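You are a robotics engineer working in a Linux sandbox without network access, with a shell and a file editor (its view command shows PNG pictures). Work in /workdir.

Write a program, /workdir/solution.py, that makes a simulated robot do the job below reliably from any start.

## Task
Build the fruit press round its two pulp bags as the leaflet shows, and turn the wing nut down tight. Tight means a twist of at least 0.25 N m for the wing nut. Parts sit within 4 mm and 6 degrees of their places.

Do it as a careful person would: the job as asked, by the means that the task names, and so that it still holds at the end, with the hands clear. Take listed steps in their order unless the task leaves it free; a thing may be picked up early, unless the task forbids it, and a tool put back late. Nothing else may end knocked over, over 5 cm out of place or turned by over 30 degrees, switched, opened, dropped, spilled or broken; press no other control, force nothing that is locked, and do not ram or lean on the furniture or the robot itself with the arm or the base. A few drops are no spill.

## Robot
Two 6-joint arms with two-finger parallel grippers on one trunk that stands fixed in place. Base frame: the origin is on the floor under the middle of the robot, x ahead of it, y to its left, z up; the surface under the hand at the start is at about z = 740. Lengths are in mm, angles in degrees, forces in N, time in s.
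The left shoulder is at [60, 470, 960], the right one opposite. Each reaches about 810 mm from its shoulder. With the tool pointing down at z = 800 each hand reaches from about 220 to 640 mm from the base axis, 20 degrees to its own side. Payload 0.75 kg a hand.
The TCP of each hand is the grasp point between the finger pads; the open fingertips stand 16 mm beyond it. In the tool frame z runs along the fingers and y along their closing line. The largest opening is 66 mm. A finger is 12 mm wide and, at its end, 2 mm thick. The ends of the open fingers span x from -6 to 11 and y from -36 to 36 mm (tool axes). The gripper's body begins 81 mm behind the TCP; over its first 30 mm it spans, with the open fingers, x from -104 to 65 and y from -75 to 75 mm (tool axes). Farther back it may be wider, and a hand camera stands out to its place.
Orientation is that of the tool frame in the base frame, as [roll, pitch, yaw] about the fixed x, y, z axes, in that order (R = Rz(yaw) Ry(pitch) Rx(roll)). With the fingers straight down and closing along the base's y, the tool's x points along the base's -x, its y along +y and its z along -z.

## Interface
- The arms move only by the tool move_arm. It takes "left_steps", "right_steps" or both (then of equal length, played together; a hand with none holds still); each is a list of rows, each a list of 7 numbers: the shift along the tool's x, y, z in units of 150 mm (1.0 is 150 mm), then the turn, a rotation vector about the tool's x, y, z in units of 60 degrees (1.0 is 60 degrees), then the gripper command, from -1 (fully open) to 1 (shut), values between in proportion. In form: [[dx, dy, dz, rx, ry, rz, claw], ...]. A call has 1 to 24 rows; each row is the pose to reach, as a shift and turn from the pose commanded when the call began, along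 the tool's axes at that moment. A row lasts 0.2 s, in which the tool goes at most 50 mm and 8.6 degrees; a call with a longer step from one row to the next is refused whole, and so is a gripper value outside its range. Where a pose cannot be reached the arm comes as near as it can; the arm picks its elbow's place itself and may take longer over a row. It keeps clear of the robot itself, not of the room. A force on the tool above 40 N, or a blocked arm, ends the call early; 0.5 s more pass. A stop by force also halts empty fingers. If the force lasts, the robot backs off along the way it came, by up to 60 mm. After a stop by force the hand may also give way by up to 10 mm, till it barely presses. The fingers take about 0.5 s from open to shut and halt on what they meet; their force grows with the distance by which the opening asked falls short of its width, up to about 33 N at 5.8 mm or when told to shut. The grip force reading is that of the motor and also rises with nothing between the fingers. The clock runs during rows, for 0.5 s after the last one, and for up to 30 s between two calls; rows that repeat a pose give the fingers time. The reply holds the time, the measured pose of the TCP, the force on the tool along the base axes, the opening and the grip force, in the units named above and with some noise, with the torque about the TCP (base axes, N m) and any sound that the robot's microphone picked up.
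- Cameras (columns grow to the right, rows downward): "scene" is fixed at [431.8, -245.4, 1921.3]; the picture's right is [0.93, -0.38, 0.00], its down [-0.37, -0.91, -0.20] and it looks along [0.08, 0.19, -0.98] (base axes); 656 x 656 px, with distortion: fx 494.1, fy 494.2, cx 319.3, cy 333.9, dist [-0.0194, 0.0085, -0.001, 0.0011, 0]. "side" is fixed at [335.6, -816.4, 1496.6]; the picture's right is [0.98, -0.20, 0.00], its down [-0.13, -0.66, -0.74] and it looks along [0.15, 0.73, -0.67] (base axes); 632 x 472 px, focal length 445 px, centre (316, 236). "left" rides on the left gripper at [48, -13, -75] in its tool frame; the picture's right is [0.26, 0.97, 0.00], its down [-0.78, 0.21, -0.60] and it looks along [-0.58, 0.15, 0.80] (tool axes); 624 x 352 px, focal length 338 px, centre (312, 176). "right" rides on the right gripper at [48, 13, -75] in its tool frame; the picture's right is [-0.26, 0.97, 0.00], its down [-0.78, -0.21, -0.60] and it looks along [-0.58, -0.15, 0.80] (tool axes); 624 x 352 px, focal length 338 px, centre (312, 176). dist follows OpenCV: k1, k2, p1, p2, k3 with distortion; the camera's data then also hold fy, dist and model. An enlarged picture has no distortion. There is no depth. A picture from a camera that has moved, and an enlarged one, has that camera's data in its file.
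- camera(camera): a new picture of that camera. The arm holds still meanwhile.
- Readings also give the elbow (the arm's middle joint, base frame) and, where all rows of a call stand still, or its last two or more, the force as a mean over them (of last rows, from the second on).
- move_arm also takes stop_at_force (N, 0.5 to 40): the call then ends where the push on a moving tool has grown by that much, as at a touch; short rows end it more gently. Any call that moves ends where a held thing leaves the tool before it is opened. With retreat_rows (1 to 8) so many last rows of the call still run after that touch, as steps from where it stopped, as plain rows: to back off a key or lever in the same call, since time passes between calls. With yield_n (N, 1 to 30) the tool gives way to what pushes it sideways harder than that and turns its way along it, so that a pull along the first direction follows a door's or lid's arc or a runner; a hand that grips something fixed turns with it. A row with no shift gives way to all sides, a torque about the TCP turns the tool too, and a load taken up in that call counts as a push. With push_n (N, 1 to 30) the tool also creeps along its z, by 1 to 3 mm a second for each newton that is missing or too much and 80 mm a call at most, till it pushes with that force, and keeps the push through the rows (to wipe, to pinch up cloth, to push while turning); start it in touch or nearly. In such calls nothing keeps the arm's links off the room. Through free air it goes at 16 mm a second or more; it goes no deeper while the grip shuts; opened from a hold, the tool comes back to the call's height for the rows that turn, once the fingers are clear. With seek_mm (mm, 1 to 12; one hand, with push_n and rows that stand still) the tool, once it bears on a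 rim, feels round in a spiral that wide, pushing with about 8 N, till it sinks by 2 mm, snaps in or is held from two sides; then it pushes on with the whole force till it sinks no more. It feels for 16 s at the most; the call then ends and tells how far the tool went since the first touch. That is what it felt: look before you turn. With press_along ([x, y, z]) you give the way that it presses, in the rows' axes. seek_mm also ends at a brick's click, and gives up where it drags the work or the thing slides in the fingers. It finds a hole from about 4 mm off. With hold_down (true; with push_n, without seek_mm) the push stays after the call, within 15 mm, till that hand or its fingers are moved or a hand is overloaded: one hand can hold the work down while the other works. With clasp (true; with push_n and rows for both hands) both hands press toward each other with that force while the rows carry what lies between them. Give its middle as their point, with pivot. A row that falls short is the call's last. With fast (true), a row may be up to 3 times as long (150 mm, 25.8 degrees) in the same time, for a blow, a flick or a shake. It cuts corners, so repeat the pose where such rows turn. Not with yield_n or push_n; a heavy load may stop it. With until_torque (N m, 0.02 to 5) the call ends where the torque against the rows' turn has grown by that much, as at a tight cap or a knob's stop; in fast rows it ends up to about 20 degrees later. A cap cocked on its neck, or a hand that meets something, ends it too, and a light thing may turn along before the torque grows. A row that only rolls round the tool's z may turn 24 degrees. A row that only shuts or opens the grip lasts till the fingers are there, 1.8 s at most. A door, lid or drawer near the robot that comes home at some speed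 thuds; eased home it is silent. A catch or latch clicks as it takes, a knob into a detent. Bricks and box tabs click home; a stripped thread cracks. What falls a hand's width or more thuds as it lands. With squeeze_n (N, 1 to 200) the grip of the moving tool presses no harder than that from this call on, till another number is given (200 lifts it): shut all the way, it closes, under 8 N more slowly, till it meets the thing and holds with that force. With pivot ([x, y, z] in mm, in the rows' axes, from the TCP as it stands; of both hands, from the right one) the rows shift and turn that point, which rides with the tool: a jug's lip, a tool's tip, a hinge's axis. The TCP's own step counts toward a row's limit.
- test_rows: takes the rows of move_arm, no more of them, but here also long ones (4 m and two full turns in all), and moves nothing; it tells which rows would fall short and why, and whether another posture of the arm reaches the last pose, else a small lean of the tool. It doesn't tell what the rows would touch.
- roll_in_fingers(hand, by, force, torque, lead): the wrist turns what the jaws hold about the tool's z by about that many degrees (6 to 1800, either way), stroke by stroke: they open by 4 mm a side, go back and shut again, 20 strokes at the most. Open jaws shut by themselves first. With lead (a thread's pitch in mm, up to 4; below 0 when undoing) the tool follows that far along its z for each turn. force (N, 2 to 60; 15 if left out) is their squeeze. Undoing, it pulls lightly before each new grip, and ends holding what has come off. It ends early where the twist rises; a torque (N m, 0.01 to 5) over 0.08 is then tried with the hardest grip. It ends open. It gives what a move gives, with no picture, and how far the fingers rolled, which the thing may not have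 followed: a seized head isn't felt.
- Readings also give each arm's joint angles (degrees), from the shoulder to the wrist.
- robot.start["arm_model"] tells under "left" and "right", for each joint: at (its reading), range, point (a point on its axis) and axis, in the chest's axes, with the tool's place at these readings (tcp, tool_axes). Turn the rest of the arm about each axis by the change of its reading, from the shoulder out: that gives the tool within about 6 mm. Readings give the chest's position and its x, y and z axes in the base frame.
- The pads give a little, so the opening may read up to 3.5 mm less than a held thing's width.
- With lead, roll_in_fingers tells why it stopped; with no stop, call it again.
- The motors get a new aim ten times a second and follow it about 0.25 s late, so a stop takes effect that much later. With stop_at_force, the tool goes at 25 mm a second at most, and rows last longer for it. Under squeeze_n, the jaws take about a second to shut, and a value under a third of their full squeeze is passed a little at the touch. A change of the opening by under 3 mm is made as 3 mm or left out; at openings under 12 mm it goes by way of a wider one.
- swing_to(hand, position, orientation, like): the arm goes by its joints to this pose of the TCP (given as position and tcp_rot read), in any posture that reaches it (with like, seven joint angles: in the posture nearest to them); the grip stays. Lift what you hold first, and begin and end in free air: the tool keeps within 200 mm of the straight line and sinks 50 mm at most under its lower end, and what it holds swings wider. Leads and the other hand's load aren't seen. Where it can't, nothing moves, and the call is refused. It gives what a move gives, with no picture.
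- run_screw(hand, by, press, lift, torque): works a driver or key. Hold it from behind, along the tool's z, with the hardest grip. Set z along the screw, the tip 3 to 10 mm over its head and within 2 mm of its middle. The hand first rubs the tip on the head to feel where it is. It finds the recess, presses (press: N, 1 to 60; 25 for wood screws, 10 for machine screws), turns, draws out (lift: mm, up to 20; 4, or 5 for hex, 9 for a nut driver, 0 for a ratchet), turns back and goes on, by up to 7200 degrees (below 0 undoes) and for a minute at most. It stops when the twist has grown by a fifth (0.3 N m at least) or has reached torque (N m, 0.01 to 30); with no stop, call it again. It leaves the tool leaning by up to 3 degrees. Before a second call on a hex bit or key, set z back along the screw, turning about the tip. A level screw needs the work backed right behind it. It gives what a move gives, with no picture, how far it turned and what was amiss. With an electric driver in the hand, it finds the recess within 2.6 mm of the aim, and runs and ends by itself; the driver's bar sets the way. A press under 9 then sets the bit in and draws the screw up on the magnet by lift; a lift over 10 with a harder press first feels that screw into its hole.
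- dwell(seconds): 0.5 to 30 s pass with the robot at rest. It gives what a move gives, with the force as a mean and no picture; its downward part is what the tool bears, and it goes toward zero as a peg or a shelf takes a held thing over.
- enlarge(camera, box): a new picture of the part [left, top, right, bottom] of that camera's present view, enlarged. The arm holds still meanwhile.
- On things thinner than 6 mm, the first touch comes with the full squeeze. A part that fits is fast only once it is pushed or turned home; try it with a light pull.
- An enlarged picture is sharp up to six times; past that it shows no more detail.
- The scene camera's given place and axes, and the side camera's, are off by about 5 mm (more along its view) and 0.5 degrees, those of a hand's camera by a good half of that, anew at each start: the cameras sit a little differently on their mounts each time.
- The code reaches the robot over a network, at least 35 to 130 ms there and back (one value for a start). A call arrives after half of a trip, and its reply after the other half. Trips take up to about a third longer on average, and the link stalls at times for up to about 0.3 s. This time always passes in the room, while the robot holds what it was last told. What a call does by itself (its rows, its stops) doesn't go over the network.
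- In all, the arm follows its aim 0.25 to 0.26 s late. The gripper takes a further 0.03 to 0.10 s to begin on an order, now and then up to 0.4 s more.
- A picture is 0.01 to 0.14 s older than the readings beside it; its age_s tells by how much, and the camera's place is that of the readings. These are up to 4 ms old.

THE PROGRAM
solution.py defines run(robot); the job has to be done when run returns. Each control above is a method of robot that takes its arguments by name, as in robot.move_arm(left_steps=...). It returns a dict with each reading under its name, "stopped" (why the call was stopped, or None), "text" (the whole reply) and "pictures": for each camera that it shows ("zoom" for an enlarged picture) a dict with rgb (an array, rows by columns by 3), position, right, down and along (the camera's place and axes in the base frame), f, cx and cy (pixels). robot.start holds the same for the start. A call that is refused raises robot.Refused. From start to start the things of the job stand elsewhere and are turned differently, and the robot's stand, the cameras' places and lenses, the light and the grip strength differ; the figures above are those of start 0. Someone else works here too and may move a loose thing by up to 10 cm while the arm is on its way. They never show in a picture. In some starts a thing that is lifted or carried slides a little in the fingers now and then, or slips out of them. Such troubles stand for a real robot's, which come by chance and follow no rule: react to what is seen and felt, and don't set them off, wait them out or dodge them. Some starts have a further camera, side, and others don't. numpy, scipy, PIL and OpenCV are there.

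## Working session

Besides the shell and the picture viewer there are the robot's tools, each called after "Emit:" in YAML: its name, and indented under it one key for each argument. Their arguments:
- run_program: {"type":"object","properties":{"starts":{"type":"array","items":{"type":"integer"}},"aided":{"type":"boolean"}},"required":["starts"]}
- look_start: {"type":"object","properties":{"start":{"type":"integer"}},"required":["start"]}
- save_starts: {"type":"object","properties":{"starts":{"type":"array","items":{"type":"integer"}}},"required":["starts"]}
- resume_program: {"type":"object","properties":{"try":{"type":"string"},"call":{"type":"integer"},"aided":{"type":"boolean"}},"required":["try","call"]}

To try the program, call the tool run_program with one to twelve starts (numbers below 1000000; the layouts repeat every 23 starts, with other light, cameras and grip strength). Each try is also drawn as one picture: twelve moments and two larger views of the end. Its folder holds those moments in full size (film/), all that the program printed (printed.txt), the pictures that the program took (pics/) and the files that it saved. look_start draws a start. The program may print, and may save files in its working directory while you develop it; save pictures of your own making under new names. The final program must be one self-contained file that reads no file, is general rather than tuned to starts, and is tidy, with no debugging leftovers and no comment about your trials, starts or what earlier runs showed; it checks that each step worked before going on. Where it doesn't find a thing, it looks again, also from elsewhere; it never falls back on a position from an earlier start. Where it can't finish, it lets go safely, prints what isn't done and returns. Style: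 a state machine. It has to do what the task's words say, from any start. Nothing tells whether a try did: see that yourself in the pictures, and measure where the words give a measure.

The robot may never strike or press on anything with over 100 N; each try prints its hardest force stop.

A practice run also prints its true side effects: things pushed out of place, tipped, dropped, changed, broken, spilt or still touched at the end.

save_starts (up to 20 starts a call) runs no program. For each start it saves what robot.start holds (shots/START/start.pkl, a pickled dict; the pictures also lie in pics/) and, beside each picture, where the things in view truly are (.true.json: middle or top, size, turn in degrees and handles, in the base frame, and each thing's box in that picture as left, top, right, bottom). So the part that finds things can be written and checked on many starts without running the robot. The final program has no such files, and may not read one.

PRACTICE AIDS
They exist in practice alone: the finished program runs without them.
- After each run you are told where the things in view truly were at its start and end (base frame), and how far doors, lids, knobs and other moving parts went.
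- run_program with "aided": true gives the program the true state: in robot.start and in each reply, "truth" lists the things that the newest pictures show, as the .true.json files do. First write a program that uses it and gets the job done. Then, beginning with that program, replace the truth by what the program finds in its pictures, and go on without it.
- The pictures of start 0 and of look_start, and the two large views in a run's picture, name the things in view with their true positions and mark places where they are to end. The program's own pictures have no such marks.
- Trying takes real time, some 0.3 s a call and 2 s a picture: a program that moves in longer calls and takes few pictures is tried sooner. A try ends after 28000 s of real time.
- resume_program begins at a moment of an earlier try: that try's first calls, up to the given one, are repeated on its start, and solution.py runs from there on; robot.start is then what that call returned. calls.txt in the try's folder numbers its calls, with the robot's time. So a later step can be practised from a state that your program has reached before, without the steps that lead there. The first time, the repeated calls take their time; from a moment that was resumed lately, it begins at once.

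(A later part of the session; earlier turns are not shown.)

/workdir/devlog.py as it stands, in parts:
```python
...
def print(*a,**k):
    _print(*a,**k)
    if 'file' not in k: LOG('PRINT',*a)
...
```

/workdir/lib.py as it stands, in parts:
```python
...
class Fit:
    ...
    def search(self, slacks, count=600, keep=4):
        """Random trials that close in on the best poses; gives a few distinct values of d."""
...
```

View /workdir/tmp/a.png

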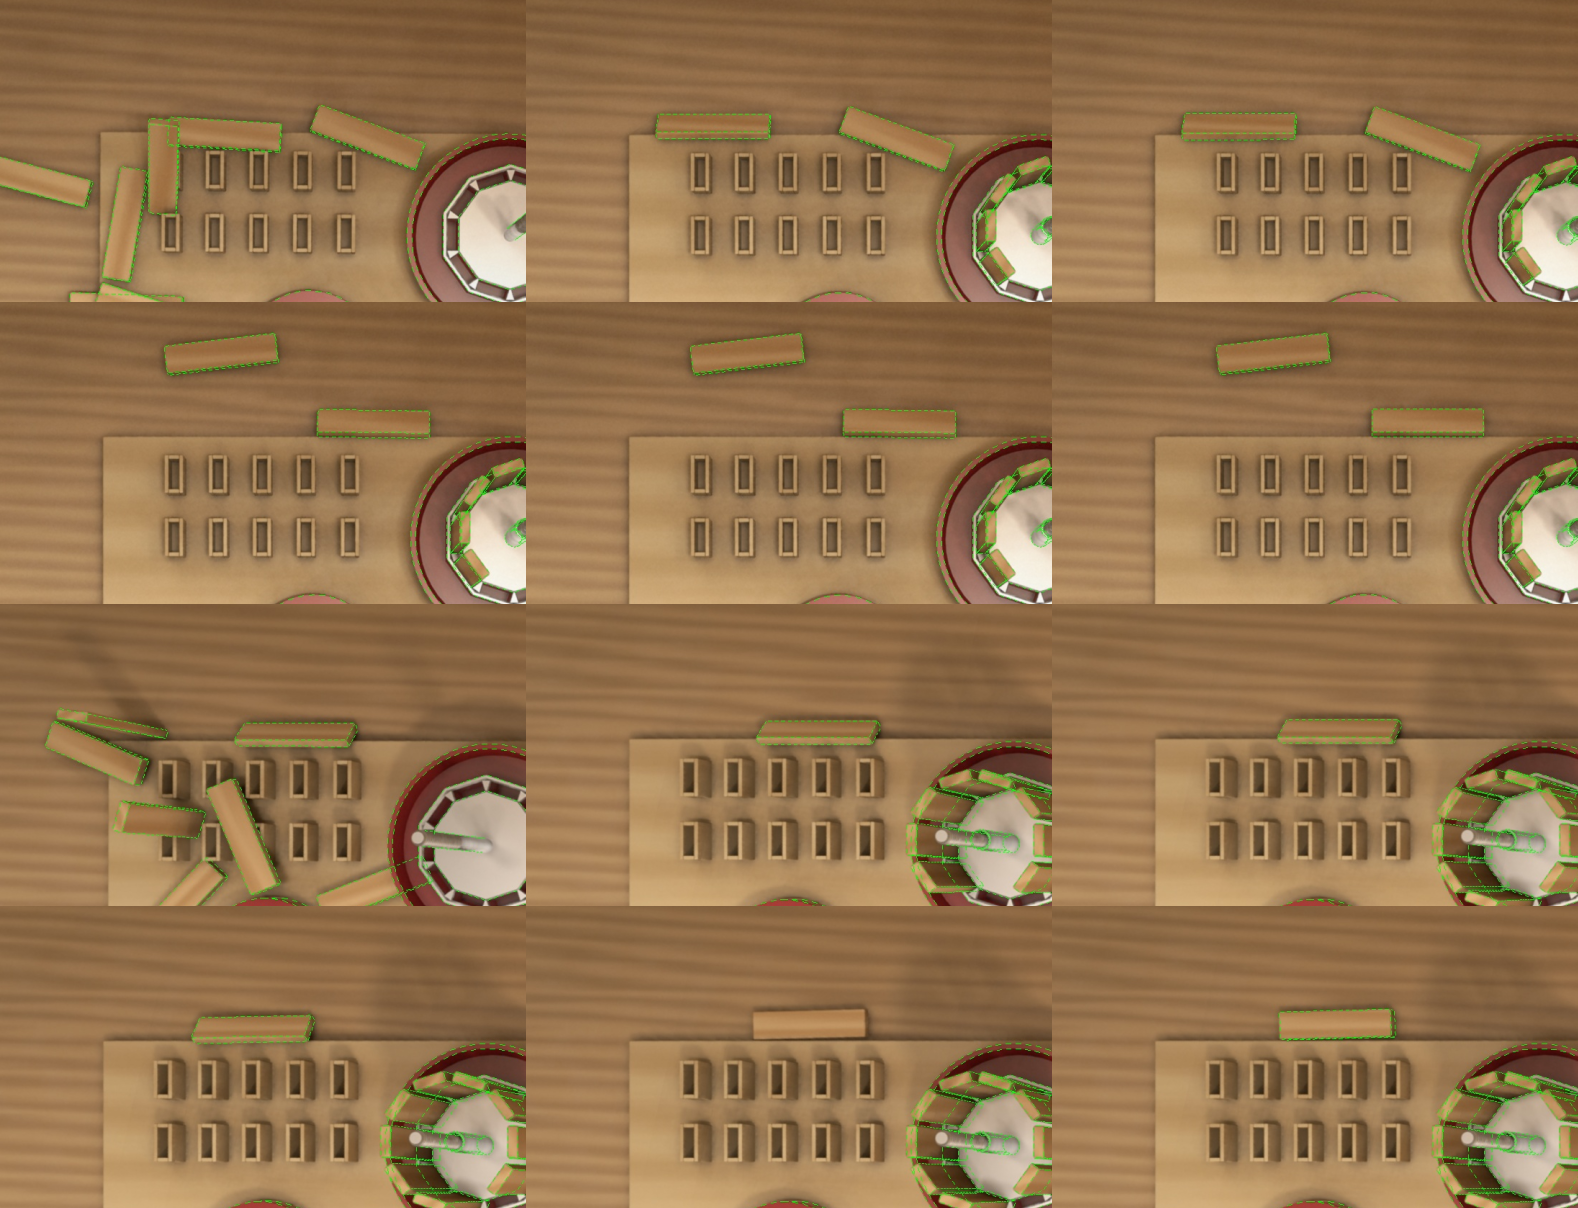

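```bash
cd /workdir && ls runs | awk -F'_start' '{ if ($2%23==1 || $2%23==17) print}' | tr '\n' ' '; echo; for r in $(ls runs | awk -F'_start' '{ if (($2%23==1) && $1+0>=20) print}'); do echo == $r; W=150 ./st $((10#${r%%_*})) ${r##*start} | grep -E "stave\[(9[0-9]|1[0-9][0-9]|2[0-9][0-9]) |PRINT" | cut -d' ' -f3- | head -24; done
```

```text
006_start1 007_start17 011_start1 018_start1 019_start24 020_start1 021_start24 022_start1 023_start24 024_start40 024_start47 026_start1 026_start17 027_start116 027_start132 029_start139 030_start277 030_start293 
== 020_start1
PRINT NUDGE: the bag is not where it was
PRINT PICK: the bag is not where it was
== 021_start24
== 022_start1
== 023_start24
== 024_start47
PRINT PICK: the stave is not where it was
NUDGE top stave[112 296 757] left tip[114 347 769] dir[0.4,0.05,-0.91] stroke[0 120 0] to[112 416 757] score 1.7
PRINT PICK: the stave is not where it was
NUDGE top stave[109 144 757] left tip[125 184 769] dir[0.58,-0.06,-0.81] stroke[26 81 0] to[136 225 757] score 1.5
NUDGE top stave[135 396 745] left tip[133 446 757] dir[0.54,-0.24,-0.81] stroke[0 30 0] to[135 426 745] score 3.9
NUDGE top stave[133 424 744] left tip[128 410 756] dir[0.41,-0.01,-0.91] stroke[0 30 0] to[133 454 744] score 3.9
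PICK stave[134 426 761] left w30 pad[0 0 52] dir[0.38,-0.37,-0.85] q[-0 58 56 29 46 -106] then right score 8.5 sk
PRINT PICK: the stave is not where it was
NUDGE top stave[136 440 746] left tip[134 483 758] dir[0.55,-0.2,-0.81] stroke[-9 29 0] to[126 469 746] score 4.0
PICK stave[132 460 749] left w30 pad[3 -0 -1] dir[0.34,-0.29,-0.9] q[-7 63 48 23 53 -79] then None score 5.8 skew
NUDGE top stave[158 154 745] left tip[136 199 757] dir[0.54,-0.23,-0.81] stroke[0 120 0] to[158 274 745] score -0.2
PICK stave[160 274 746] left w30 pad[3 0 -26] dir[0.43,-0.27,-0.86] q[9 64 47 16 41 -31] then None score 2.1 skew 26
PRINT HAND_OVER: the right arm stopped: stopped in row 3 (right hand): the force on the tool passed its limit at 40 N (the readings are fr
PRINT EXAMINE: the right arm stopped: stopped in row 4 (right hand): the force on the tool passed its limit at 40 N (the readings are from
PRINT HAND_OVER: the right arm stopped: stopped in row 4 (right hand): the force on the tool passed its limit at 40 N (the readings are fr
== 026_start1
NUDGE top stave[111 296 757] left tip[109 244 769] dir[0.49,0.25,-0.84] stroke[20 62 0] to[132 358 757] score -13.4
PICK stave[123 332 760] left w30 pad[3 0 -56] dir[0.21,-0.3,-0.93] q[-0 64 41 18 63 -96] then right score 0.7 skew
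PRINT PICK: the left hand did not get hold of the stave
NUDGE top stave[131 334 751] left tip[137 384 762] dir[0.6,-0.34,-0.72] stroke[20 62 0] to[152 396 745] score -9.8
NUDGE side stave[152 398 744] left tip[179 450 749] dir[0.64,-0.28,-0.72] stroke[-40 1 0] to[132 396 744] score -0.4
PRINT NUDGE: the left arm stopped: stopped in row 3 (left hand): the arm was blocked (hand on something outside)
PICK stave[160 427 745] left w30 pad[3 0 -26] dir[0.46,-0.19,-0.87] q[-3 58 59 20 37 -39] then right score 3.4 skew 0
NUDGE top stave[110 144 757] left tip[116 165 769] dir[0.54,-0.05,-0.84] stroke[29 90 0] to[139 234 757] score -15.9
NUDGE top stave[119 149 755] left tip[83 107 769] dir[0.49,-0.49,-0.72] stroke[38 12 0] to[143 167 745] score -15.1
PRINT NUDGE: the left arm stopped: stopped in row 8 (left hand): the force on the tool passed its limit at 42 N (the readings are from after
NUDGE top stave[128 145 762] left tip[129 147 774] dir[0.69,-0.06,-0.72] stroke[0 125 0] to[128 270 762] score -16.8
PRINT NUDGE: the left arm stopped: stopped in row 19 (left hand): the arm was blocked (hand on something outside)
PRINT SURVEY: the scene camera does not show the press clearly
PRINT SURVEY: the scene camera does not show the press clearly
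PRINT SURVEY: the scene camera does not show the press clearly
PRINT SURVEY: the scene camera does not show the press clearly
PRINT SURVEY: the scene camera does not show the press clearly
PRINT SURVEY: the scene camera does not show the press clearly
PRINT Not done: fit the stave,fit the bag,tighten the wing nut
== 027_start116
NUDGE side stave[111 296 757] left tip[112 224 758] dir[0.36,-0.09,-0.93] stroke[7 125 0] to[108 420 757] score -2.5
PICK stave[113 312 758] left w30 pad[3 0 -55] dir[0.22,-0.04,-0.98] q[6 63 43 -0 61 95] then None score 2.4 skew 12
NUDGE side stave[110 144 757] left tip[71 116 757] dir[0.49,-0.24,-0.84] stroke[20 -1 -0] to[126 147 754] score -21.0
NUDGE top stave[128 143 751] left tip[135 193 762] dir[0.49,-0.23,-0.84] stroke[39 119 0] to[166 262 745] score -17.7
NUDGE top stave[156 233 745] left tip[156 284 757] dir[0.52,-0.16,-0.84] stroke[0 125 0] to[156 358 745] score -12.0
NUDGE top stave[160 266 745] left tip[157 317 758] dir[0.54,0.05,-0.84] stroke[-20 62 0] to[140 328 745] score -11.0
NUDGE side stave[151 292 746] left tip[175 346 747] dir[0.53,-0.12,-0.84] stroke[-38 -14 -0] to[133 277 753] score -6.8
NUDGE side stave[131 291 745] left tip[140 219 744] dir[0.53,-0.13,-0.84] stroke[18 62 0] to[131 347 753] score -2.7
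NUDGE side stave[145 354 746] left tip[155 283 745] dir[0.54,-0.07,-0.84] stroke[25 92 0] to[141 433 745] score 1.1
NUDGE side stave[163 442 744] left tip[184 497 745] dir[0.54,-0.0,-0.84] stroke[-65 -7 -0] to[131 439 745] score 5.9
PICK stave[124 443 745] left w30 pad[3 0 -53] dir[0.41,-0.26,-0.88] q[-9 50 76 31 36 -62] then None score 11.0 sk
PRINT PICK: the bag is not where it was
== 029_start139
== 030_start277
NUDGE side stave[111 296 757] left tip[115 224 757] dir[0.53,-0.12,-0.84] stroke[33 89 0] to[115 376 757] score 2.5
NUDGE top stave[123 340 753] left tip[130 337 763] dir[0.48,-0.27,-0.84] stroke[0 125 0] to[123 465 752] score -6.0
NUDGE top stave[123 340 753] left tip[129 390 763] dir[0.37,-0.06,-0.93] stroke[0 125 0] to[123 465 752] score -15.6
NUDGE top stave[123 342 754] left tip[131 292 763] dir[0.48,-0.26,-0.84] stroke[0 125 0] to[123 468 752] score -25.0
PRINT NUDGE: the stave is not where it was
NUDGE side stave[109 144 757] left tip[70 117 757] dir[0.49,-0.24,-0.84] stroke[19 4 0] to[126 152 754] score -22.0
NUDGE top stave[128 141 752] left tip[134 192 762] dir[0.49,-0.23,-0.84] stroke[29 90 0] to[158 232 745] score -22.2
NUDGE top stave[129 141 751] left tip[134 192 762] dir[0.49,-0.23,-0.84] stroke[29 90 0] to[158 232 745] score -32.1
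PICK stave[119 184 817] left w30 pad[-2 0 54] dir[0.71,0.02,-0.7] q[29 47 63 -40 35 55] then None score 12.6 skew 
PRINT PICK: the stave is not where it was
NUDGE top stave[129 141 751] left tip[134 192 762] dir[0.49,-0.23,-0.84] stroke[29 90 0] to[158 232 745] score -42.1
NUDGE top stave[129 141 751] left tip[135 192 762] dir[0.49,-0.23,-0.84] stroke[29 90 0] to[159 232 745] score -52.2
NUDGE top stave[130 141 751] left tip[135 192 762] dir[0.49,-0.23,-0.84] stroke[29 90 0] to[159 232 745] score -62.2
NUDGE top stave[129 141 751] left tip[135 192 762] dir[0.49,-0.23,-0.84] stroke[29 90 0] to[159 232 745] score -72.3
NUDGE top stave[129 141 752] left tip[135 192 762] dir[0.49,-0.23,-0.84] stroke[29 90 0] to[159 231 745] score -82.2
NUDGE top stave[130 140 751] left tip[134 191 762] dir[0.49,-0.23,-0.84] stroke[0 125 0] to[130 265 745] score -94.4
NUDGE top stave[130 139 751] left tip[135 189 761] dir[0.54,-0.05,-0.84] stroke[0 125 0] to[130 264 745] score -103.9
NUDGE top stave[130 138 750] left tip[134 188 762] dir[0.49,-0.23,-0.84] stroke[0 125 0] to[130 263 745] score -112.9
PICK stave[124 139 758] left w10 pad[0 11 -43] dir[0.38,-0.42,-0.82] q[18 64 46 24 42 -60] then right score 9.5 ske
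PRINT PICK: the stave is not where it was
NUDGE top stave[130 139 750] left tip[134 190 762] dir[0.49,-0.23,-0.84] stroke[0 125 0] to[130 264 745] score -124.0
NUDGE top stave[130 139 750] left tip[134 190 762] dir[0.49,-0.23,-0.84] stroke[0 125 0] to[130 264 745] score -134.0
NUDGE top stave[130 139 750] left tip[134 190 762] dir[0.49,-0.23,-0.84] stroke[0 125 0] to[130 264 745] score -143.8
PRINT Not done: fit the stave,fit the stave,fit the hoop,fit the bag,fit the bag,fit the board,fit the board,fit the block,fit the block,f
```

```bash
cd /workdir && grep -E "survey (sta|hoo|blo)" runs/030_start277/log.txt | sed -n 2,8p | sed -E 's/ (hoo|blo|bag|nut|boa|pla)\[[^ ]*//g' | cut -c1-200; W=170 ./lg 30 277 612 662 | grep -E "glide|fit|NUDGE" | grep -v cam | head -40; grep -n "^HAND\b\|^PAD\|^UPPER\|^FORE\|HAND_BALLS\|HAND_SOLID" src/*.py | head; cat tmp/t3.py
```

```text
722s c569 u123 survey sta[109,144,757]q81 sta[123,340,753]q67
801s c613 u181 survey sta[109,144,757]q81 sta[123,340,753]q56
878s c656 u232 survey sta[109,144,757]q78 sta[123,342,754]q66
939s c687 u279 survey sta[109,144,757]q81 sta[205,305,745]q74
1002s c727 u313 survey sta[205,305,745]q74 sta[128,141,752]q75
1082s c770 u355 survey sta[205,305,745]q74 sta[129,141,751]q74
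1163s c811 u392 survey sta[205,305,745]q74 sta[119,184,817]q48
801s c613 NUDGE stave nudge top stave[123 340 753] left tip[129 390 763] dir[0.37,-0.06,-0.93] stroke[0 125 0] to[123 465 752] score -15.6
836s c615 glide l 2mm miss [-0.8 -0.5 0.2] F [-9 1 2] open 0.0
836s c616 fit88 close_in stave q0.70 views [226] d [0.7 -0.3 -0.1 0.3 0.6 0.4] at [123.9 339.4 752.6]
837s c617 glide l 35mm miss [0.1 0.1 0.5] F [-9 0 2] open 0.0
837s c618 fit89 close_in stave q0.72 views [226,227] d [0.2 -0 0.2 0.7 2 -0 ] at [123.4 339.6 752.9]
839s c619 glide l 35mm miss [0.9 -0.7 0.6] F [-12 2 0] open 0.0
840s c620 glide l 6mm miss [1.5 -0.4 1.2] F [9 -1 0] open 0.0
841s c621 glide l 14mm miss [0.6 -4.1 -0.7] F [14 -2 0] open 0.0
842s c622 glide l 27mm miss [-2.8 4.7 -4.9] F [6 1 -2] open 0.0
843s c623 glide l 15mm miss [-2.8 2.2 -3.3] F [-4 1 -3] open 0.0
844s c624 glide l 19mm miss [-1.6 3.6 -2.1] F [-11 -0 2] open 0.0
845s c625 glide l 17mm miss [-0.2 2.9 0.3] F [-12 -1 2] open 0.0
846s c626 glide l 20mm miss [-3.2 2.4 -8.5] F [-5 0 3] open 0.0
847s c627 glide l 20mm miss [-0.7 3.5 -3.4] F [-4 -1 -2] open 0.0
848s c628 glide l 3mm miss [-1 -0.8 -2.4] F [-10 -1 1] open 0.0
849s c629 glide l 8mm miss [1.5 0.5 0.4] F [-13 -1 1] open 0.0
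851s c630 glide l 68mm miss [-0 1.3 -2.7] F [14 2 -4] open 0.0
862s c644 glide l 3mm miss [2.4 -0.7 0.9] F [6 -5 0] open 0.0
865s c647 glide l 4mm miss [-1 0.7 -1.6] F [9 -2 -0] open 0.0
868s c650 glide l 5mm miss [1.2 -0.5 0.1] F [-1 0 2] open 0.0
875s c654 glide r 5mm miss [2.3 -1.2 -1.8] F [-2 -1 2] open 35.2
878s c656 NUDGE stave nudge top stave[123 342 754] left tip[131 292 763] dir[0.48,-0.26,-0.84] stroke[0 125 0] to[123 468 752] score -25.0
913s c658 glide l 1mm miss [0.3 -0.5 2.8] F [-10 1 2] open 0.0
913s c659 fit90 close_in stave q0.59 views [241] d [0.5 0.4 0.3 0.3 -0.4 -0 ] at [123.8 342.7 753.8]
914s c660 glide l 34mm miss [-0.7 0.2 2.4] F [-9 2 2] open 0.0
914s c661 fit91 close_in stave q0.37 views [241,242] d [0.2 0.7 0 0 -0.5 -0.4] at [123.5 343 753.6]
914s c661 PRINT NUDGE: the stave is not where it was
src/40_arm_model.py:169:PAD = np.array([5.5, 0, 11])
src/40_arm_model.py:180:HAND_SOLID = Solids.union([Solids.box((-33, 30), (-75, 75), (-106, -78)), Solids.box((-104, -33), (-22, 22), (-130, -85)),
src/40_arm_model.py:182:FOREARM_SOLID = Solids.box((0, FOREARM + 20), (-32, 32), (-32, 32))
src/40_arm_model.py:183:UPPER_ARM_SOLID = Solids.box((-40, 80), (-45, 45), (-60, UPPER_ARM + 30))
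src/40_arm_model.py:202:HAND_BALLS = fill_hand()
src/40_arm_model.py:203:FOREARM_BALLS = np.array([(x, 0, 0, 38) for x in range(0, 281, 40)], float)
src/40_arm_model.py:208:    return apply(tools, HAND_BALLS[:, :3] + np.multiply.outer(opening / 2, np.outer(HAND_BALLS[:, 4], Y)))
src/45_arm.py:96:        hand = finger_solids(self.opening if opening is None else opening) + HAND_SOLID
src/45_arm.py:103:        radii = [HAND_BALLS[:, 3], FOREARM_BALLS[:, 3]]
src/50_planner.py:30:    ground = GROUND.gap(points, HAND_BALLS[:, 3], most).min(-1)
"""cache the hard cases once; then run the chains on them only"""
import sys,os; sys.path.insert(0,'/workdir/tmp')
from t2 import *
def cases(l):
    f=f'/workdir/tmp/hard{l}.pkl'
    if not os.path.exists(f):
        arms,loose,stands=setup(l); built=[Part(BASE,np.eye(4))]; C=[]
        for j,job in enumerate(LEAFLET[:14]):
            parts=[p for p in loose if p.kind is job.kind]; sur=lambda but:stands+bodies(p for p in loose+built if p is not but)
            if parts and job.kind in (STAVE,BAG):
                V={a:job.values(a,sur(None)) for a in arms}; tk=plan_taking(arms,parts,job,V,sur,[])
                if not tk or (tk.leaning and job.kind is STAVE):
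                    C.append((j,[(p.kind.name,p.pose.copy()) for p in loose])); hard=[p for p in parts]
                    for p in parts: loose.remove(p)
                else: loose.remove(tk.part)
            elif parts: loose.remove(parts[0])
            built.append(Part(job.kind,job.goals[0]))
        pickle.dump(C,open(f,'wb'))
    return pickle.load(open(f,'rb'))
def go(l):
    out=''; rng=np.random.default_rng(l+int(os.environ.get('SEED',0)))
    for j,L in cases(l):
        if LEAFLET[j].kind.name not in os.environ.get('KIND','stave bag'): continue
        arms,_,stands=setup(l); loose=[Part(K[n],T) for n,T in L]; built=[Part(BASE,np.eye(4))]+[Part(x.kind,x.goals[0]) for x in LEAFLET[:j]]
        sur=lambda but:stands+bodies(p for p in loose+built if p is not but); kind=LEAFLET[j].kind
        while LEAFLET[j].kind is kind and (parts:=[p for p in loose if p.kind is kind]):
            head=' '.join(f'{p.middle.round()}ax{p.pose[:3,2].round(1)}' for p in parts[:3])
            tk,o,n=chain(arms,parts,LEAFLET[j],sur,float(os.environ.get('NOISE',0)),rng)
            if n or not tk: out+=f'{l} {kind.name} {head}{o}\n'
            loose.remove(tk.part if tk else parts[0]); built.append(Part(kind,LEAFLET[j].goals[0])); j+=1
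    return tidy(out)
if __name__=='__main__':
    from multiprocessing import Pool
    for o in Pool(2).imap(go,list(map(int,sys.argv[1:])) or range(23)): print(o,end='',flush=True)
```

```bash
cd /workdir && cat tmp/z2.py | head -40; sed -n '/^def passable/,/^class Job/p' src/50_planner.py | sed -n '/^def \(grasp\|pinch\)\|^class Grasps/,$p' | head -90; sed -n 160,208p src/40_arm_model.py; grep -n "LOWEST\|^HAND\|UPPER_ARM" src/40_arm_model.py | head
```

```text
import glob,re,collections,sys
T=collections.defaultdict(collections.Counter)
for d in sorted(glob.glob('runs/02[457]_*')):
    if d.endswith(('134','111')): continue
    L=[l for l in open(d+'/log.txt') if re.search(r'^\d+s c\d+ u\d+ ([A-Z_]{3,})',l)]
    for i,l in enumerate(L):
        m=re.search(r' PICK (\w+) take .*? w(\d+) .*dir\[(.*?)\].*skew (\d+)',l)
        if m:
            n=[x for x in L[i+1:i+4] if not re.search('STOPPED|REFUSED|TEXT',x)]
            if not n: continue
            n=n[0].split(None,3)[3]
            r='ok' if n.startswith('CARRY') else 'exam' if n.startswith('EXAMINE') else re.sub(r'PRINT PICK: (the )?(left|right|\w+) ','',n)[:22].strip()
            if 'left the tool' in n or 'has left' in n: r='slip'
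            dz=float(m[3].split(',')[2])
            T[m[1],'down' if dz<-.75 else 'mid' if dz<-.3 else 'level','skew' if int(m[4])>5 else ''][r]+=1
for k in sorted(T): print(k,dict(T[k]))
class Grasps:
    """The tool's poses in a part's frame that take hold of it: poses[twin, grasp], with widths and merits."""

    def __init__(self, kind):
        def frame(axis, middle):
            across = unit(np.cross(axis, np.roll(axis, 1)))
            return pose(np.column_stack([across, axis, np.cross(across, axis)]), middle)

        rows = [(frame(axis, middle) @ turn(Y, lean) @ turn(Z, flip) @ shift(-PAD - shallow * Z), width, merit - shallow / 2)
                for axis, middle, width, merit in kind.pinches
                for lean in range(0, 360, kind.lean) for flip in (0, 180) for shallow in (0, 3)]
        poses, widths, merits = map(np.array, zip(*rows))
        key = np.einsum("tgij,ij->tg", kind.twins[:, None] @ poses, np.sqrt(np.arange(2, 18)).reshape(4, 4)).min(0)
        keep = np.isin(np.arange(len(key)), np.unique(key.round(4), return_index=True)[1])
        keep &= kind.solids.gap(hand_points(poses, widths + 2 * STAND_OFF), HAND_BALLS[:, 3], 1).min(1) > 0
        keep &= kind.solids.distance(hand_points(poses, widths), 1).min(1) > -1.5
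        if kind is BOARD:
            # Pinched off its middle, a board is a wedge, which fingers that lie along it do not hold.
            keep &= (np.abs(poses[:, 1] @ [*PAD, 1]) < 12) | (np.abs(poses[:, 0, 1]) < 0.9) | (np.abs(poses[:, 1, 2]) < 0.8)
        self.poses, self.widths, self.merits = kind.twins[:, None] @ poses[keep], widths[keep], merits[keep]

    @staticmethod
    @functools.cache
    def of(kind):
        return Grasps(kind)


class Job:
            self.covariance = np.linalg.inv((weighted @ J).sum(0) + prior)
            self.values = self.values + self.covariance @ ((weighted @ error).sum(0)[:, 0] - prior @ self.values)


# ---------------------------------------------------------------- the hands' shape

# The outline of a finger: for each z, from and to which x it goes and its outer face beyond the pad's.
FINGER = np.array([(16, 0.5, 10.5, 2), (0, -6, 11.5, 9), (-35, -19, 17, 23), (-62, -27, 28, 26), (-78, -20, 22, 26)])
FINGER_SLANT = 0.085
PAD = np.array([5.5, 0, 11])


def finger_points(zs, across):
    """Points on the inner and outer face of the finger on the +y side, with the jaws shut."""
    low, high, outer = (np.interp(-zs, -FINGER[:, 0], FINGER[:, i]) for i in (1, 2, 3))
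    return np.array([(x, y, z) for z, a, b, o in zip(zs, low, high, outer)
                     for x in np.linspace(a, b, across) for y in (FINGER_SLANT * (16 - z), o)])


FINGER_SOLID = Solids.union(Solids.hull(finger_points(FINGER[i:i + 2, 0], 2)) for i in range(len(FINGER) - 1))
HAND_SOLID = Solids.union([Solids.box((-33, 30), (-75, 75), (-106, -78)), Solids.box((-104, -33), (-22, 22), (-130, -85)),
                           Solids.box((-36, 30), (-38, 38), (-215, -106)), Solids.box((25, 65), (-25, 25), (-92, -69))])
FOREARM_SOLID = Solids.box((0, FOREARM + 20), (-32, 32), (-32, 32))
UPPER_ARM_SOLID = Solids.box((-40, 80), (-45, 45), (-60, UPPER_ARM + 30))


def finger_solids(opening):
    finger = FINGER_SOLID.at(shift(opening / 2 * Y))
    return finger + finger.at(np.diag([1.0, -1, 1, 1]))


def fill_hand():
    """Balls that fill a gripper with a margin: x, y, z, radius and the side of the jaw that they ride on."""
    dots = np.vstack([finger_points(np.array([16, 10, 3, -5.0]), 2), finger_points(np.array([-14, -24, -34.0]), 3),
                      finger_points(np.array([-46, -58, -70.0]), 4)])
    balls = [(x, side * y, z, 0.5 + 0.05 * (16 - z), side) for x, y, z in dots for side in (1, -1)]
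    balls += [(x, y, -92, 21, 0) for x in (-17, 14) for y in np.linspace(-63, 63, 7)]
    balls += [(x, y, z, 22, 0) for x, z in ((-89, -99), (-92, -117), (-70, -107)) for y in (-9, 9)]
    balls += [(53, y, -80, 18, 0) for y in (-13, 13)]
    return np.array(balls + [(-45, 0, -116, 22, 0), (-5, 0, -120, 33, 0), (0, 0, -155, 47, 0), (0, 0, -195, 41, 0)])


HAND_BALLS = fill_hand()
FOREARM_BALLS = np.array([(x, 0, 0, 38) for x in range(0, 281, 40)], float)


def hand_points(tools, opening):
    """The middles of a gripper's balls, for tool poses and openings."""
    return apply(tools, HAND_BALLS[:, :3] + np.multiply.outer(opening / 2, np.outer(HAND_BALLS[:, 4], Y)))
5:HANDS = ("left", "right")
8:OFFSET, UPPER_ARM, FOREARM, HAND = 59.55, 300.0, 300.0, 199.75
9:LOWEST = np.array([-175, -103, 21, -177, -103, -177.0])
22:    for joint, (step, axis) in enumerate((((0, 0, 0), -side * Z), ((0, 0, 0), Y), ((OFFSET, 0, UPPER_ARM), Y),
36:    return OFFSET * np.cos(upper) + UPPER_ARM * np.sin(upper) + FOREARM * np.sin(fore)
71:    span, upper = np.linalg.norm(wrist, axis=-1), np.hypot(OFFSET, UPPER_ARM)
72:    crook = np.arctan2(OFFSET, UPPER_ARM)
136:        return np.where(((q > LOWEST) & (q < HIGHEST)).all(-1, keepdims=True), q, np.nan)
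180:HAND_SOLID = Solids.union([Solids.box((-33, 30), (-75, 75), (-106, -78)), Solids.box((-104, -33), (-22, 22), (-130, -85)),
183:UPPER_ARM_SOLID = Solids.box((-40, 80), (-45, 45), (-60, UPPER_ARM + 30))
```

```bash
cd /workdir && cat tmp/t2.py; cat rs.py; cat tmp/m_hard.py; sed -n 125,151p src/25_parts.py; grep -n "def settled" -A22 src/*.py
```

```text
"""nudge chains for all hard parts of the layouts, with noisy outcomes"""
import os
import sys; sys.path.insert(0,'/workdir/tmp')
from p1 import *
def line(n):
    return f'\n   {"TIP" if n.tips else "top" if n.touch[2]<-3 else "two" if n.opening else "side"} {n.arm.hand[0]} tip{apply(n.tool,FINGERTIP[None])[0].round()} dir{n.tool[:3,2].round(1)} q3 {n.q[2]:.0f} stroke{n.stroke.round()} to {n.outcome[:3,3].round()} ax{n.outcome[:3,2].round(1)} sc {n.score:.1f}{"F" if n.final else ""}'
def chain(arms,parts,job,sur,noise=0,rng=None,most=7):
    V={a:job.values(a,sur(None)) for a in arms}; past=[]; out=''
    for i in range(most):
        task=arms,parts,job,V,sur,[]
        tk=plan_taking(*task); t=time.process_time()
        doubt=tk and tk.leaning and job.kind.weight<LIGHT and len(past)%4<3
        n=plan_nudging(*task,past) if not tk or doubt else None
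        if not(n and (not tk or n.final or tk.score<3)):
            return tk,out+(f' -> take {tk.score:.0f} lean {tk.leaning}' if tk else ' NONE'),i
        out+=line(n)+f' {time.process_time()-t:.0f}s'; past.append(n); p=n.part; p.pose=n.outcome
        if noise and not n.tips:
            T=shift(p.middle+noise*rng.normal(size=3)*[7,7,0])@turn(Z,noise*rng.normal()*9)@shift(-p.middle)@p.pose
            if unhindered(p,T[None],sur(p)+GROUND): p.pose=T
        low=apply(p.pose,p.kind.dots)
        if (MAT_COLUMN.distance(low)>0).all() or (MAT_COLUMN.distance(low)<0).all():
            up=max(p.kind.rests[:3],key=lambda r:(p.kind.twins[:,:3,:3]@r[2,:3]@p.pose[2,:3]).max())
            u=max(p.kind.twins[:,:3,:3]@up[2,:3],key=lambda u:u@p.pose[2,:3])
            if angle_between(u,p.pose[2,:3])<20: p.pose=shift(p.middle)@pose(Rotation.align_vectors([Z],[p.pose[:3,:3]@u])[0].as_matrix())@shift(-p.middle)@p.pose
            p.pose=shift(-GROUND.distance(apply(p.pose,p.kind.dots)).min()*Z)@p.pose
    return None,out+' ENDLESS',most
def tidy(out): return out.replace('  ',' ').replace('. ',' ').replace('.]',']').replace('[ ','[').replace('  ',' ')
def go(l):
    arms,loose,stands=setup(l); built=[Part(BASE,np.eye(4))]; out=''; rng=np.random.default_rng(l)
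    for job in LEAFLET:
        parts=[p for p in loose if p.kind is job.kind]; sur=lambda but:stands+bodies(p for p in loose+built if p is not but)
        if parts:
            head=' '.join(f'{p.middle.round()}ax{p.pose[:3,2].round(1)}' for p in parts[:3])
            tk,o,n=chain(arms,parts,job,sur,float(os.environ.get('NOISE',0)),rng)
            if n or not tk: out+=f'{l} {job.kind.name} {head}{o}\n'
            loose.remove(tk.part if tk else parts[0])
        built.append(Part(job.kind,job.goals[0]))
    return tidy(out)
if __name__=='__main__':
    from multiprocessing import Pool
    for o in Pool(2).imap(go,list(map(int,sys.argv[1:])) or range(23)): print(o,end='',flush=True)
"""load a state of a run: b=state(run,start,call)"""
import sys,os,pickle,time,numpy as np,warnings; warnings.simplefilter('ignore')
os.makedirs('/workdir/tmp/rs',exist_ok=True); os.chdir('/workdir/tmp/rs')
exec(compile(open('/workdir/lib.py').read()+open('/workdir/devlog.py').read(),'sol.py','exec'),globals())
print=_print
def state(run,start,call,name=None):
    f=f'/workdir/runs/{run:03d}_start{start}'
    class R:
        class Refused(Exception): pass
    r=R(); r.start=pickle.load(open(f+'/start.pkl','rb')); b=Builder(r); S=pickle.load(open(f+'/states.pkl','rb'))
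    key=[k for k in S if k[0]<=call and name in (None,k[1])][-1]; restore(b,S[key]); b.jobs=list(LEAFLET[len(LEAFLET)-S[key]['left']:]); b.key=key
    return b
def show(b):
    g=Grasps.of(b.job.kind); b.rate_grasps()
    for a,v in b.values.items():
        print(a.hand,np.isfinite(v).sum(),'of',len(v),' | '.join(f'{v[i]:.1f} w{g.widths[i]:.0f} pad{apply(g.poses[0,i],PAD[None])[0].round()} dir{g.poses[0,i,:3,2].round(1)} x{g.poses[0,i,:3,0].round(1)}'.replace(' -0.',' 0').replace('. ',' ').replace('  ',' ') for i in ranked(v,60)[::12]))
import glob,json
def picture(run,start,index):
    fs=[f for f in sorted(glob.glob(f'/workdir/runs/{run:03d}_start{start}/pics/*.png'),key=lambda f:int(f.split('/')[-1].split('_')[0])) if not f.split('/')[-1].startswith('000')]
    p=json.load(open(fs[index-1][:-4]+'.json')); p['rgb']=cv2.imread(fs[index-1])[...,::-1]; p['index']=index; return p
def fit_of(run,start,n):
    f=[f for f in pickle.load(open(f'/workdir/runs/{run:03d}_start{start}/data.pkl','rb'))['fits'] if f['n']==n][0]; views=[]
    for v in f['views']:
        w=View.of(picture(run,start,v['index']),v['T'],Solids(*[a.astype(float) for a in v['cover']])); w.doubt=v['doubt']; views.append(w)
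    return f,views,[Part(KIND[k],T) for k,T in f['built']]
TABLE_={1: ([[-88.0, -312.0], [-10.0, -195.0], [86.0, -415.0], [-179.0, -76.0], [124.0, -294.0]], [[110.0, 144.0], [111.0, 296.0]]), 4: ([[-156.0, -243.0], [-195.0, -31.0], [15.0, -224.0], [-198.0, -99.0], [-72.0, -162.0]], [[82.0, 126.0], [-224.0, 131.0]]), 7: ([[-204.0, -270.0], [3.0, -389.0], [-23.0, -210.0], [-208.0, -52.0], [-90.0, -195.0]], [[181.0, 347.0], [119.0, 279.0]]), 9: ([[-214.0, -243.0], [-11.0, -195.0], [-10.0, -325.0], [50.0, -266.0], [-191.0, -468.0]], []), 10: ([[-218.0, -52.0], [-10.0, -195.0], [58.0, -350.0], [-82.0, -212.0], [-85.0, -303.0]], []), 15: ([[-211.0, 61.0], [-10.0, -195.0], [87.0, -159.0], [-127.0, -230.0], [-183.0, -102.0]], [[20.0, 131.0], [131.0, 180.0]]), 16: ([[-172.0, -255.0], [-11.0, -195.0], [-66.0, -411.0], [25.0, -360.0], [-240.0, -167.0]], []), 17: ([[-169.0, -210.0], [-24.0, -346.0], [-2.0, -228.0], [-182.0, -288.0], [-180.0, -87.0]], [[-44.0, 140.0], [121.0, 226.0]]), 18: ([[-10.0, -195.0], [-44.0, -440.0], [-199.0, -24.0], [-127.0, -223.0], [-235.0, -290.0]], [[77.0, 101.0], [103.0, 139.0]]), 19: ([[-199.0, -294.0], [-25.0, -262.0], [-50.0, -417.0], [-206.0, 38.0], [-101.0, -297.0]], [[0, 189]])}
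def main(b):
    D.cap=800
    b.start(); b.survey(); c=b.cell
    mine=np.array([p.middle[:2] for p in c.loose if p.kind.name in('board','block','plate')])
    l=min(TABLE_,key=lambda l:np.linalg.norm(np.array(TABLE_[l][0])[:,None]-mine,axis=2).min(1).mean())
    hard=np.array(TABLE_[l][1]).reshape(-1,2)
    staves=[p for p in c.loose if p.kind is STAVE]
    mark=[min(staves,key=lambda p:np.linalg.norm(p.middle[:2]-h)) for h in hard]
    bags=[p for p in c.loose if p.kind is BAG and fallen(p)]
    easy=[p.middle.copy() for p in c.loose if p not in mark and p not in bags and p.kind in(STAVE,BAG)]
    LOG('LAYOUT',l,[p.middle.round() for p in mark+bags])
    b.jobs=LEAFLET[12:12+len(bags)]+LEAFLET[1:1+len(mark)]
    b.jobs=LEAFLET[1:1+len(mark)]+LEAFLET[12:12+len(bags)]
    plan_for=b.plan_for
    def only(parts):
        parts=[p for p in parts if min(np.linalg.norm(p.middle-e) for e in easy)>14]
        return plan_for(parts) if parts else None
    b.plan_for=only
    b.crank=b.finish
    Builder.PATIENCE=9
    b.run(State.CHOOSE)
def _loose(r,b,cell,arm): LOG('WORK LOOSE',r,arm.held.middle)
wrap(globals(),'work_loose',_loose)

WOOD, MIRROR = [(-0.25, 0.25, -0.14, 1)], [(-1, 0.2, -1, 1)]
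RED, PULP, IRON = [(0.28, 2, -1, 1), (-0.2, 2, -1, -0.14)], [(-0.08, 0.7, -1, -0.14)], [(-1, 0.0, -1, -0.11)]

BASE = Kind("base", 1, base_shape(), 1.0, RED, [], spins(1), [])
SLEEVE = Kind("sleeve", 1, sleeve_shape(), 0.03, MIRROR, [Z, X], spins(18, X),
              [(X, (0, 0, z), 19, 0) for z in (0, 14, 24, 31)], 90, 0.78)
STAVE = Kind("stave", 10, plain(oblong(10, 30), 120, 1.05), 0.025, WOOD,
             [X, Z, Y, (1, 0, 1.1), (0, 1, 1.2), (1, 0.45, 0), (1, 0, 0.3)], spins(2, X),
             [(Y, (0, 0, z), 30, merit) for z, merit in ((0, 0), (25, 0), (42, 0), (52, 0), (55, -1))]
             + [(X, (0, y, z), 10, -y / 10) for y in (0, 8) for z in (0, 25, 42, 52)])
HOOP_WALL = 16.2
HOOP = Kind("hoop", 1, hoop_shape(), 0.12, RED, [Z], spins(24), [(X, (63.9, 0, 3), HOOP_WALL, 0)])
BAG = Kind("bag", 2, plain(segment(50.9, 11.9), 86, (0.7, 3.4, 5.6)), 0.15, PULP, [Z, X, -X, (-1, 0.2, 0), (-1, 0.45, 0)], spins(1, X),
           across_segment(50.9, 11.9, (0, 20, 31)), contrast=0.92)
BOARD = Kind("board", 2, plain(segment(51.7, 8.5), 22, (0.8, 1, 1.1)), 0.05, WOOD,
             [Z, (0.45, 0, 1), (-0.45, 0, 1), (0, 0.45, 1), (0, -0.45, 1)], spins(1, X),
             across_segment(51.7, 8.5, (0, 4))
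             + [(Z, (x, y, 0), 22, -1) for x, y in ((10, 0), (-11, 0), (-11, 36), (2, 25))])
BLOCK = Kind("block", 2, plain(oblong(22, 80), 24, 0.8), 0.03, WOOD, [Z, Y], spins(2, X),
             [(axis, y * Y + side * np.cross(axis, Y), width, -y / 30)
              for axis, width in ((X, 22), (Z, 24)) for y in (0, 18, 31) for side in (0, 4)])
PLATE = Kind("plate", 1, plate_shape(), 0.15, IRON, [Z], spins(2, X),
             [(Y, (x, 0, 0), 34, -x / 15) for x in (0, 14, 27)] + [(Z, (26, 0, 0), 12, -2)])
NUT = Kind("nut", 1, nut_shape(), 0.1, RED, [Z, Y, -Z, (0.4, 0, 1), (0, 0.4, 1)], spins(2),
           [(Y, (0, 0, z), 34, 0) for z in (-5, 0, 5)] + [(Y, (33, 0, 10), 12, -2), (Z, (0, 11, 0), 26, -1)])
KINDS = (HOOP, BAG, NUT, PLATE, BOARD, BLOCK, SLEEVE, STAVE)
src/35_finder.py:23:def settled(kind, T):
src/35_finder.py-24-    """How a part comes to lie from the pose T with only the bench under it: level, or leaning on the mat's edge."""
src/35_finder.py-25-    ups = np.vstack([np.eye(3), -np.eye(3)]) @ T[:3, :3].T
src/35_finder.py-26-    up = ups[(ups[:, 2] / np.tile(np.ptp(kind.corners, axis=0), 2)).argmax()]
src/35_finder.py-27-    R = Rotation.align_vectors([Z], [up])[0].as_matrix() @ T[:3, :3]
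src/35_finder.py-28-    level = pose(R, [*T[:2, 3], MAT - (kind.corners @ R[2]).min()])
src/35_finder.py-29-    outward, beyond = mat_edge(T[:3, 3])
src/35_finder.py-30-    if beyond <= 0 or MAT_COLUMN.distance(apply(level, kind.dots), 1).min() > -1:
src/35_finder.py-31-        return shift((beyond > 0) * (TABLE - MAT) * Z) @ level
src/35_finder.py-32-    hinge = np.append(T[:2, 3], MAT) - beyond * outward
src/35_finder.py-33-    poses = shift(hinge) @ turn(np.cross(Z, outward), np.arange(0, 60, 0.5)) @ shift(-hinge) @ level
src/35_finder.py-34-    return poses[(apply(poses, kind.corners)[..., 2].min(1) < TABLE).argmax()]
src/35_finder.py-35-
src/35_finder.py-36-
src/35_finder.py-37-def lookalikes(part):
src/35_finder.py-38-    """Poses in which a stave at the mat's edge would look much the same from above."""
src/35_finder.py-39-    outward, beyond = mat_edge(part.middle)
src/35_finder.py-40-    if part.kind is not STAVE or not -12 < beyond < 30 or part.middle[2] > MAT + 16:
src/35_finder.py-41-        return np.zeros((0, 4, 4))
src/35_finder.py-42-    poses = np.array([settled(STAVE, shift((far - beyond) * outward) @ part.pose)
src/35_finder.py-43-                      for far in (-5, 2, 7, 14, 26) if abs(far - beyond) < 15])
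src/35_finder.py-44-    poses[:, :2, 3] = part.middle[:2]
src/35_finder.py-45-    return poses
```

```bash
cd /workdir && python - <<'E'
import glob,re
for d in sorted(glob.glob('runs/02[0-9]_*')+glob.glob('runs/030_*')):
    try: L=[l for l in open(d+'/log.txt') if re.search(r'^\d+s c\d+ u\d+ ([A-Z_]{3,})',l)]
    except: continue
    for i,l in enumerate(L):
        m=re.search(r' PICK stave take stave\[(.*?)\].*? w(\d+) .*dir\[(.*?)\].*skew (\d+)(L?)',l)
        if m and int(m[4])>5:
            n=[x for x in L[i+1:i+4] if not re.search('STOPPED|REFUSED|TEXT',x)]
            if not n: continue
            print(d[5:].replace('_start',':'),l.split()[1],re.sub(r'\.? +',' ',m[1]),'w'+m[2],m[3],'skew',m[4],m[5],'->',n[0].split(None,3)[3][:60].strip().replace('PRINT PICK: ',''))
E
```

```text
024:47 c771 134 426 761. w30 0.38, -0.37, -0.85 skew 12  -> the stave is not where it was
024:47 c847 132 460 749. w30 0.34, -0.29, -0.9 skew 26  -> EXAMINE stave
024:47 c939 160 274 746. w30 0.43, -0.27, -0.86 skew 26  -> EXAMINE stave
024:48 c734 175 208 745. w30 0.5, 0.01, -0.87 skew 26  -> EXAMINE stave
024:60 c533 114 149 758. w30 0.05, -0.5, -0.86 skew 13  -> EXAMINE stave
024:61 c695 132 188 748. w30 0.09, -0.47, -0.88 skew 29  -> the stave lies otherwise than it seemed
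024:73 c516  81 127 757. w30 0.64, -0.07, -0.77 skew 26  -> EXAMINE stave
024:73 c583 -223 131 754. w30 -0.07, -0.7, -0.71 skew 27  -> the left arm stopped: stopped in row 3 (left han
024:73 c625 -231 131 748. w30 -0.03, 0.55, -0.83 skew 29  -> the right hand meets something on its way to the
024:73 c667 -233 132 749. w30 -0.04, -0.29, -0.95 skew 26  -> the left hand meets something on its way to the
024:73 c733 -234 132 746. w30 -0.08, 0.76, -0.64 skew 35  -> the right hand meets something on its way to the
025:101 c547 136 529 746. w30 0.19, -0.46, -0.87 skew 13  -> EXAMINE stave
025:105 c1112 128 526 749. w30 0.31, 0.31, -0.9 skew 13  -> a pose is out of the left arm's reach
025:105 c1143 128 528 746. w30 0.43, 0.07, -0.9 skew 35  -> the left hand meets something on its way to the
025:108 c480 185 200 745. w30 0.5, 0.01, -0.86 skew 13  -> EXAMINE stave
025:108 c552 208 371 746. w30 0.46, 0.22, -0.86 skew 13  -> EXAMINE stave
025:110 c578 102 139 757. w30 0.63, -0.06, -0.78 skew 24  -> the stave is not where it was
025:110 c660 179 149 757. w30 0.62, -0.09, -0.78 skew 26  -> the stave is not where it was
025:114 c562 125 366 752. w30 0.13, 0.48, -0.87 skew 35  -> the left hand did not get hold of the stave
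025:98 c577 -72 147 756. w30 0.07, 0.08, -0.99 skew 12  -> CARRY stave
025:99 c614  78 138 757. w30 0.5, -0.18, -0.85 skew 24  -> CARRY stave
025:99 c676 119 279 755. w30 0.17, -0.76, -0.63 skew 26  -> EXAMINE stave
026:4 c134 -255 262 744. w30 -0.34, -0.41, -0.84 skew 29  -> the left arm stopped: stopped in row 2 (left han
026:4 c277 -248 360 746. w30 -0.39, -0.63, -0.67 skew 13  -> the left arm stopped: stopped in row 2 (left han
026:4 c316 -248 362 745. w30 -0.28, -0.2, -0.94 skew 26  -> the left arm stopped: stopped in row 2 (left han
026:42 c308  129 -385 799. w30 0.79, -0.61, -0.09 skew 18  -> the stave is not where it was
027:115 c756 110 184 757. w30 0.26, -0.43, -0.87 skew 26  -> EXAMINE stave
027:115 c797 106 146 757. w30 0.23, -0.61, -0.76 skew 26  -> EXAMINE stave
027:116 c601 113 312 758. w30 0.22, -0.04, -0.98 skew 12  -> CARRY stave
027:119 c616  81 127 757. w30 0.64, -0.07, -0.76 skew 26  -> EXAMINE stave
027:119 c765 -225 137 752. w30 -0.08, 0.43, -0.9 skew 35 L -> the right hand did not get hold of the stave
027:123 c748  20 -155 759. w30 0.23, -0.02, -0.97 skew 18  -> the right hand did not get hold of the stave
027:128 c498 100 370 765. w30 0.33, -0.16, -0.93 skew 12  -> the left hand did not get hold of the stave
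027:128 c625 150 400 748. w30 0.47, -0.41, -0.78 skew 18  -> the stave is not where it was
027:128 c658 151 400 748. w30 0.55, -0.35, -0.76 skew 29  -> the stave is not where it was
027:129 c581 114 149 757. w30 0.04, -0.5, -0.87 skew 13  -> EXAMINE stave
027:129 c723 128 217 754. w30 0.05, -0.53, -0.85 skew 12  -> the stave lies otherwise than it seemed
027:130 c928 195 208 754. w30 0.58, -0.34, -0.74 skew 29  -> a pose is out of the left arm's reach
027:130 c1121 183 208 757. w10 0.46, -0.52, -0.72 skew 26  -> EXAMINE stave
027:132 c623 144 316 750. w30 0.22, -0.32, -0.92 skew 12  -> CARRY stave
027:132 c726 160 321 745. w30 0.2, -0.13, -0.97 skew 13  -> the left hand did not get hold of the stave
027:132 c764 194 320 745. w30 0.35, -0.36, -0.87 skew 26  -> EXAMINE stave
027:133 c662 111 89 760. w30 0.34, -0.63, -0.7 skew 26  -> the left hand did not get hold of the stave
027:133 c698 122 143 757. w30 0.49, -0.11, -0.86 skew 26  -> a pose is out of the left arm's reach
027:133 c805 176 159 748. w30 0.47, -0.23, -0.85 skew 29  -> EXAMINE stave
027:133 c897 110 58 757. w30 0.2, -0.47, -0.86 skew 13  -> EXAMINE stave
030:277 c1277 124 139 758. w10 0.38, -0.42, -0.82 skew 26  -> the stave is not where it was
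030:278 c741 175 208 745. w30 0.5, 0.03, -0.86 skew 26  -> EXAMINE stave
030:283 c469  78 137 757. w30 0.64, -0.11, -0.76 skew 13  -> EXAMINE stave
030:283 c536 119 279 755. w30 0.17, -0.76, -0.63 skew 26  -> EXAMINE stave
030:291 c855 173 289 745. w30 0.28, -0.41, -0.87 skew 26  -> EXAMINE stave
```

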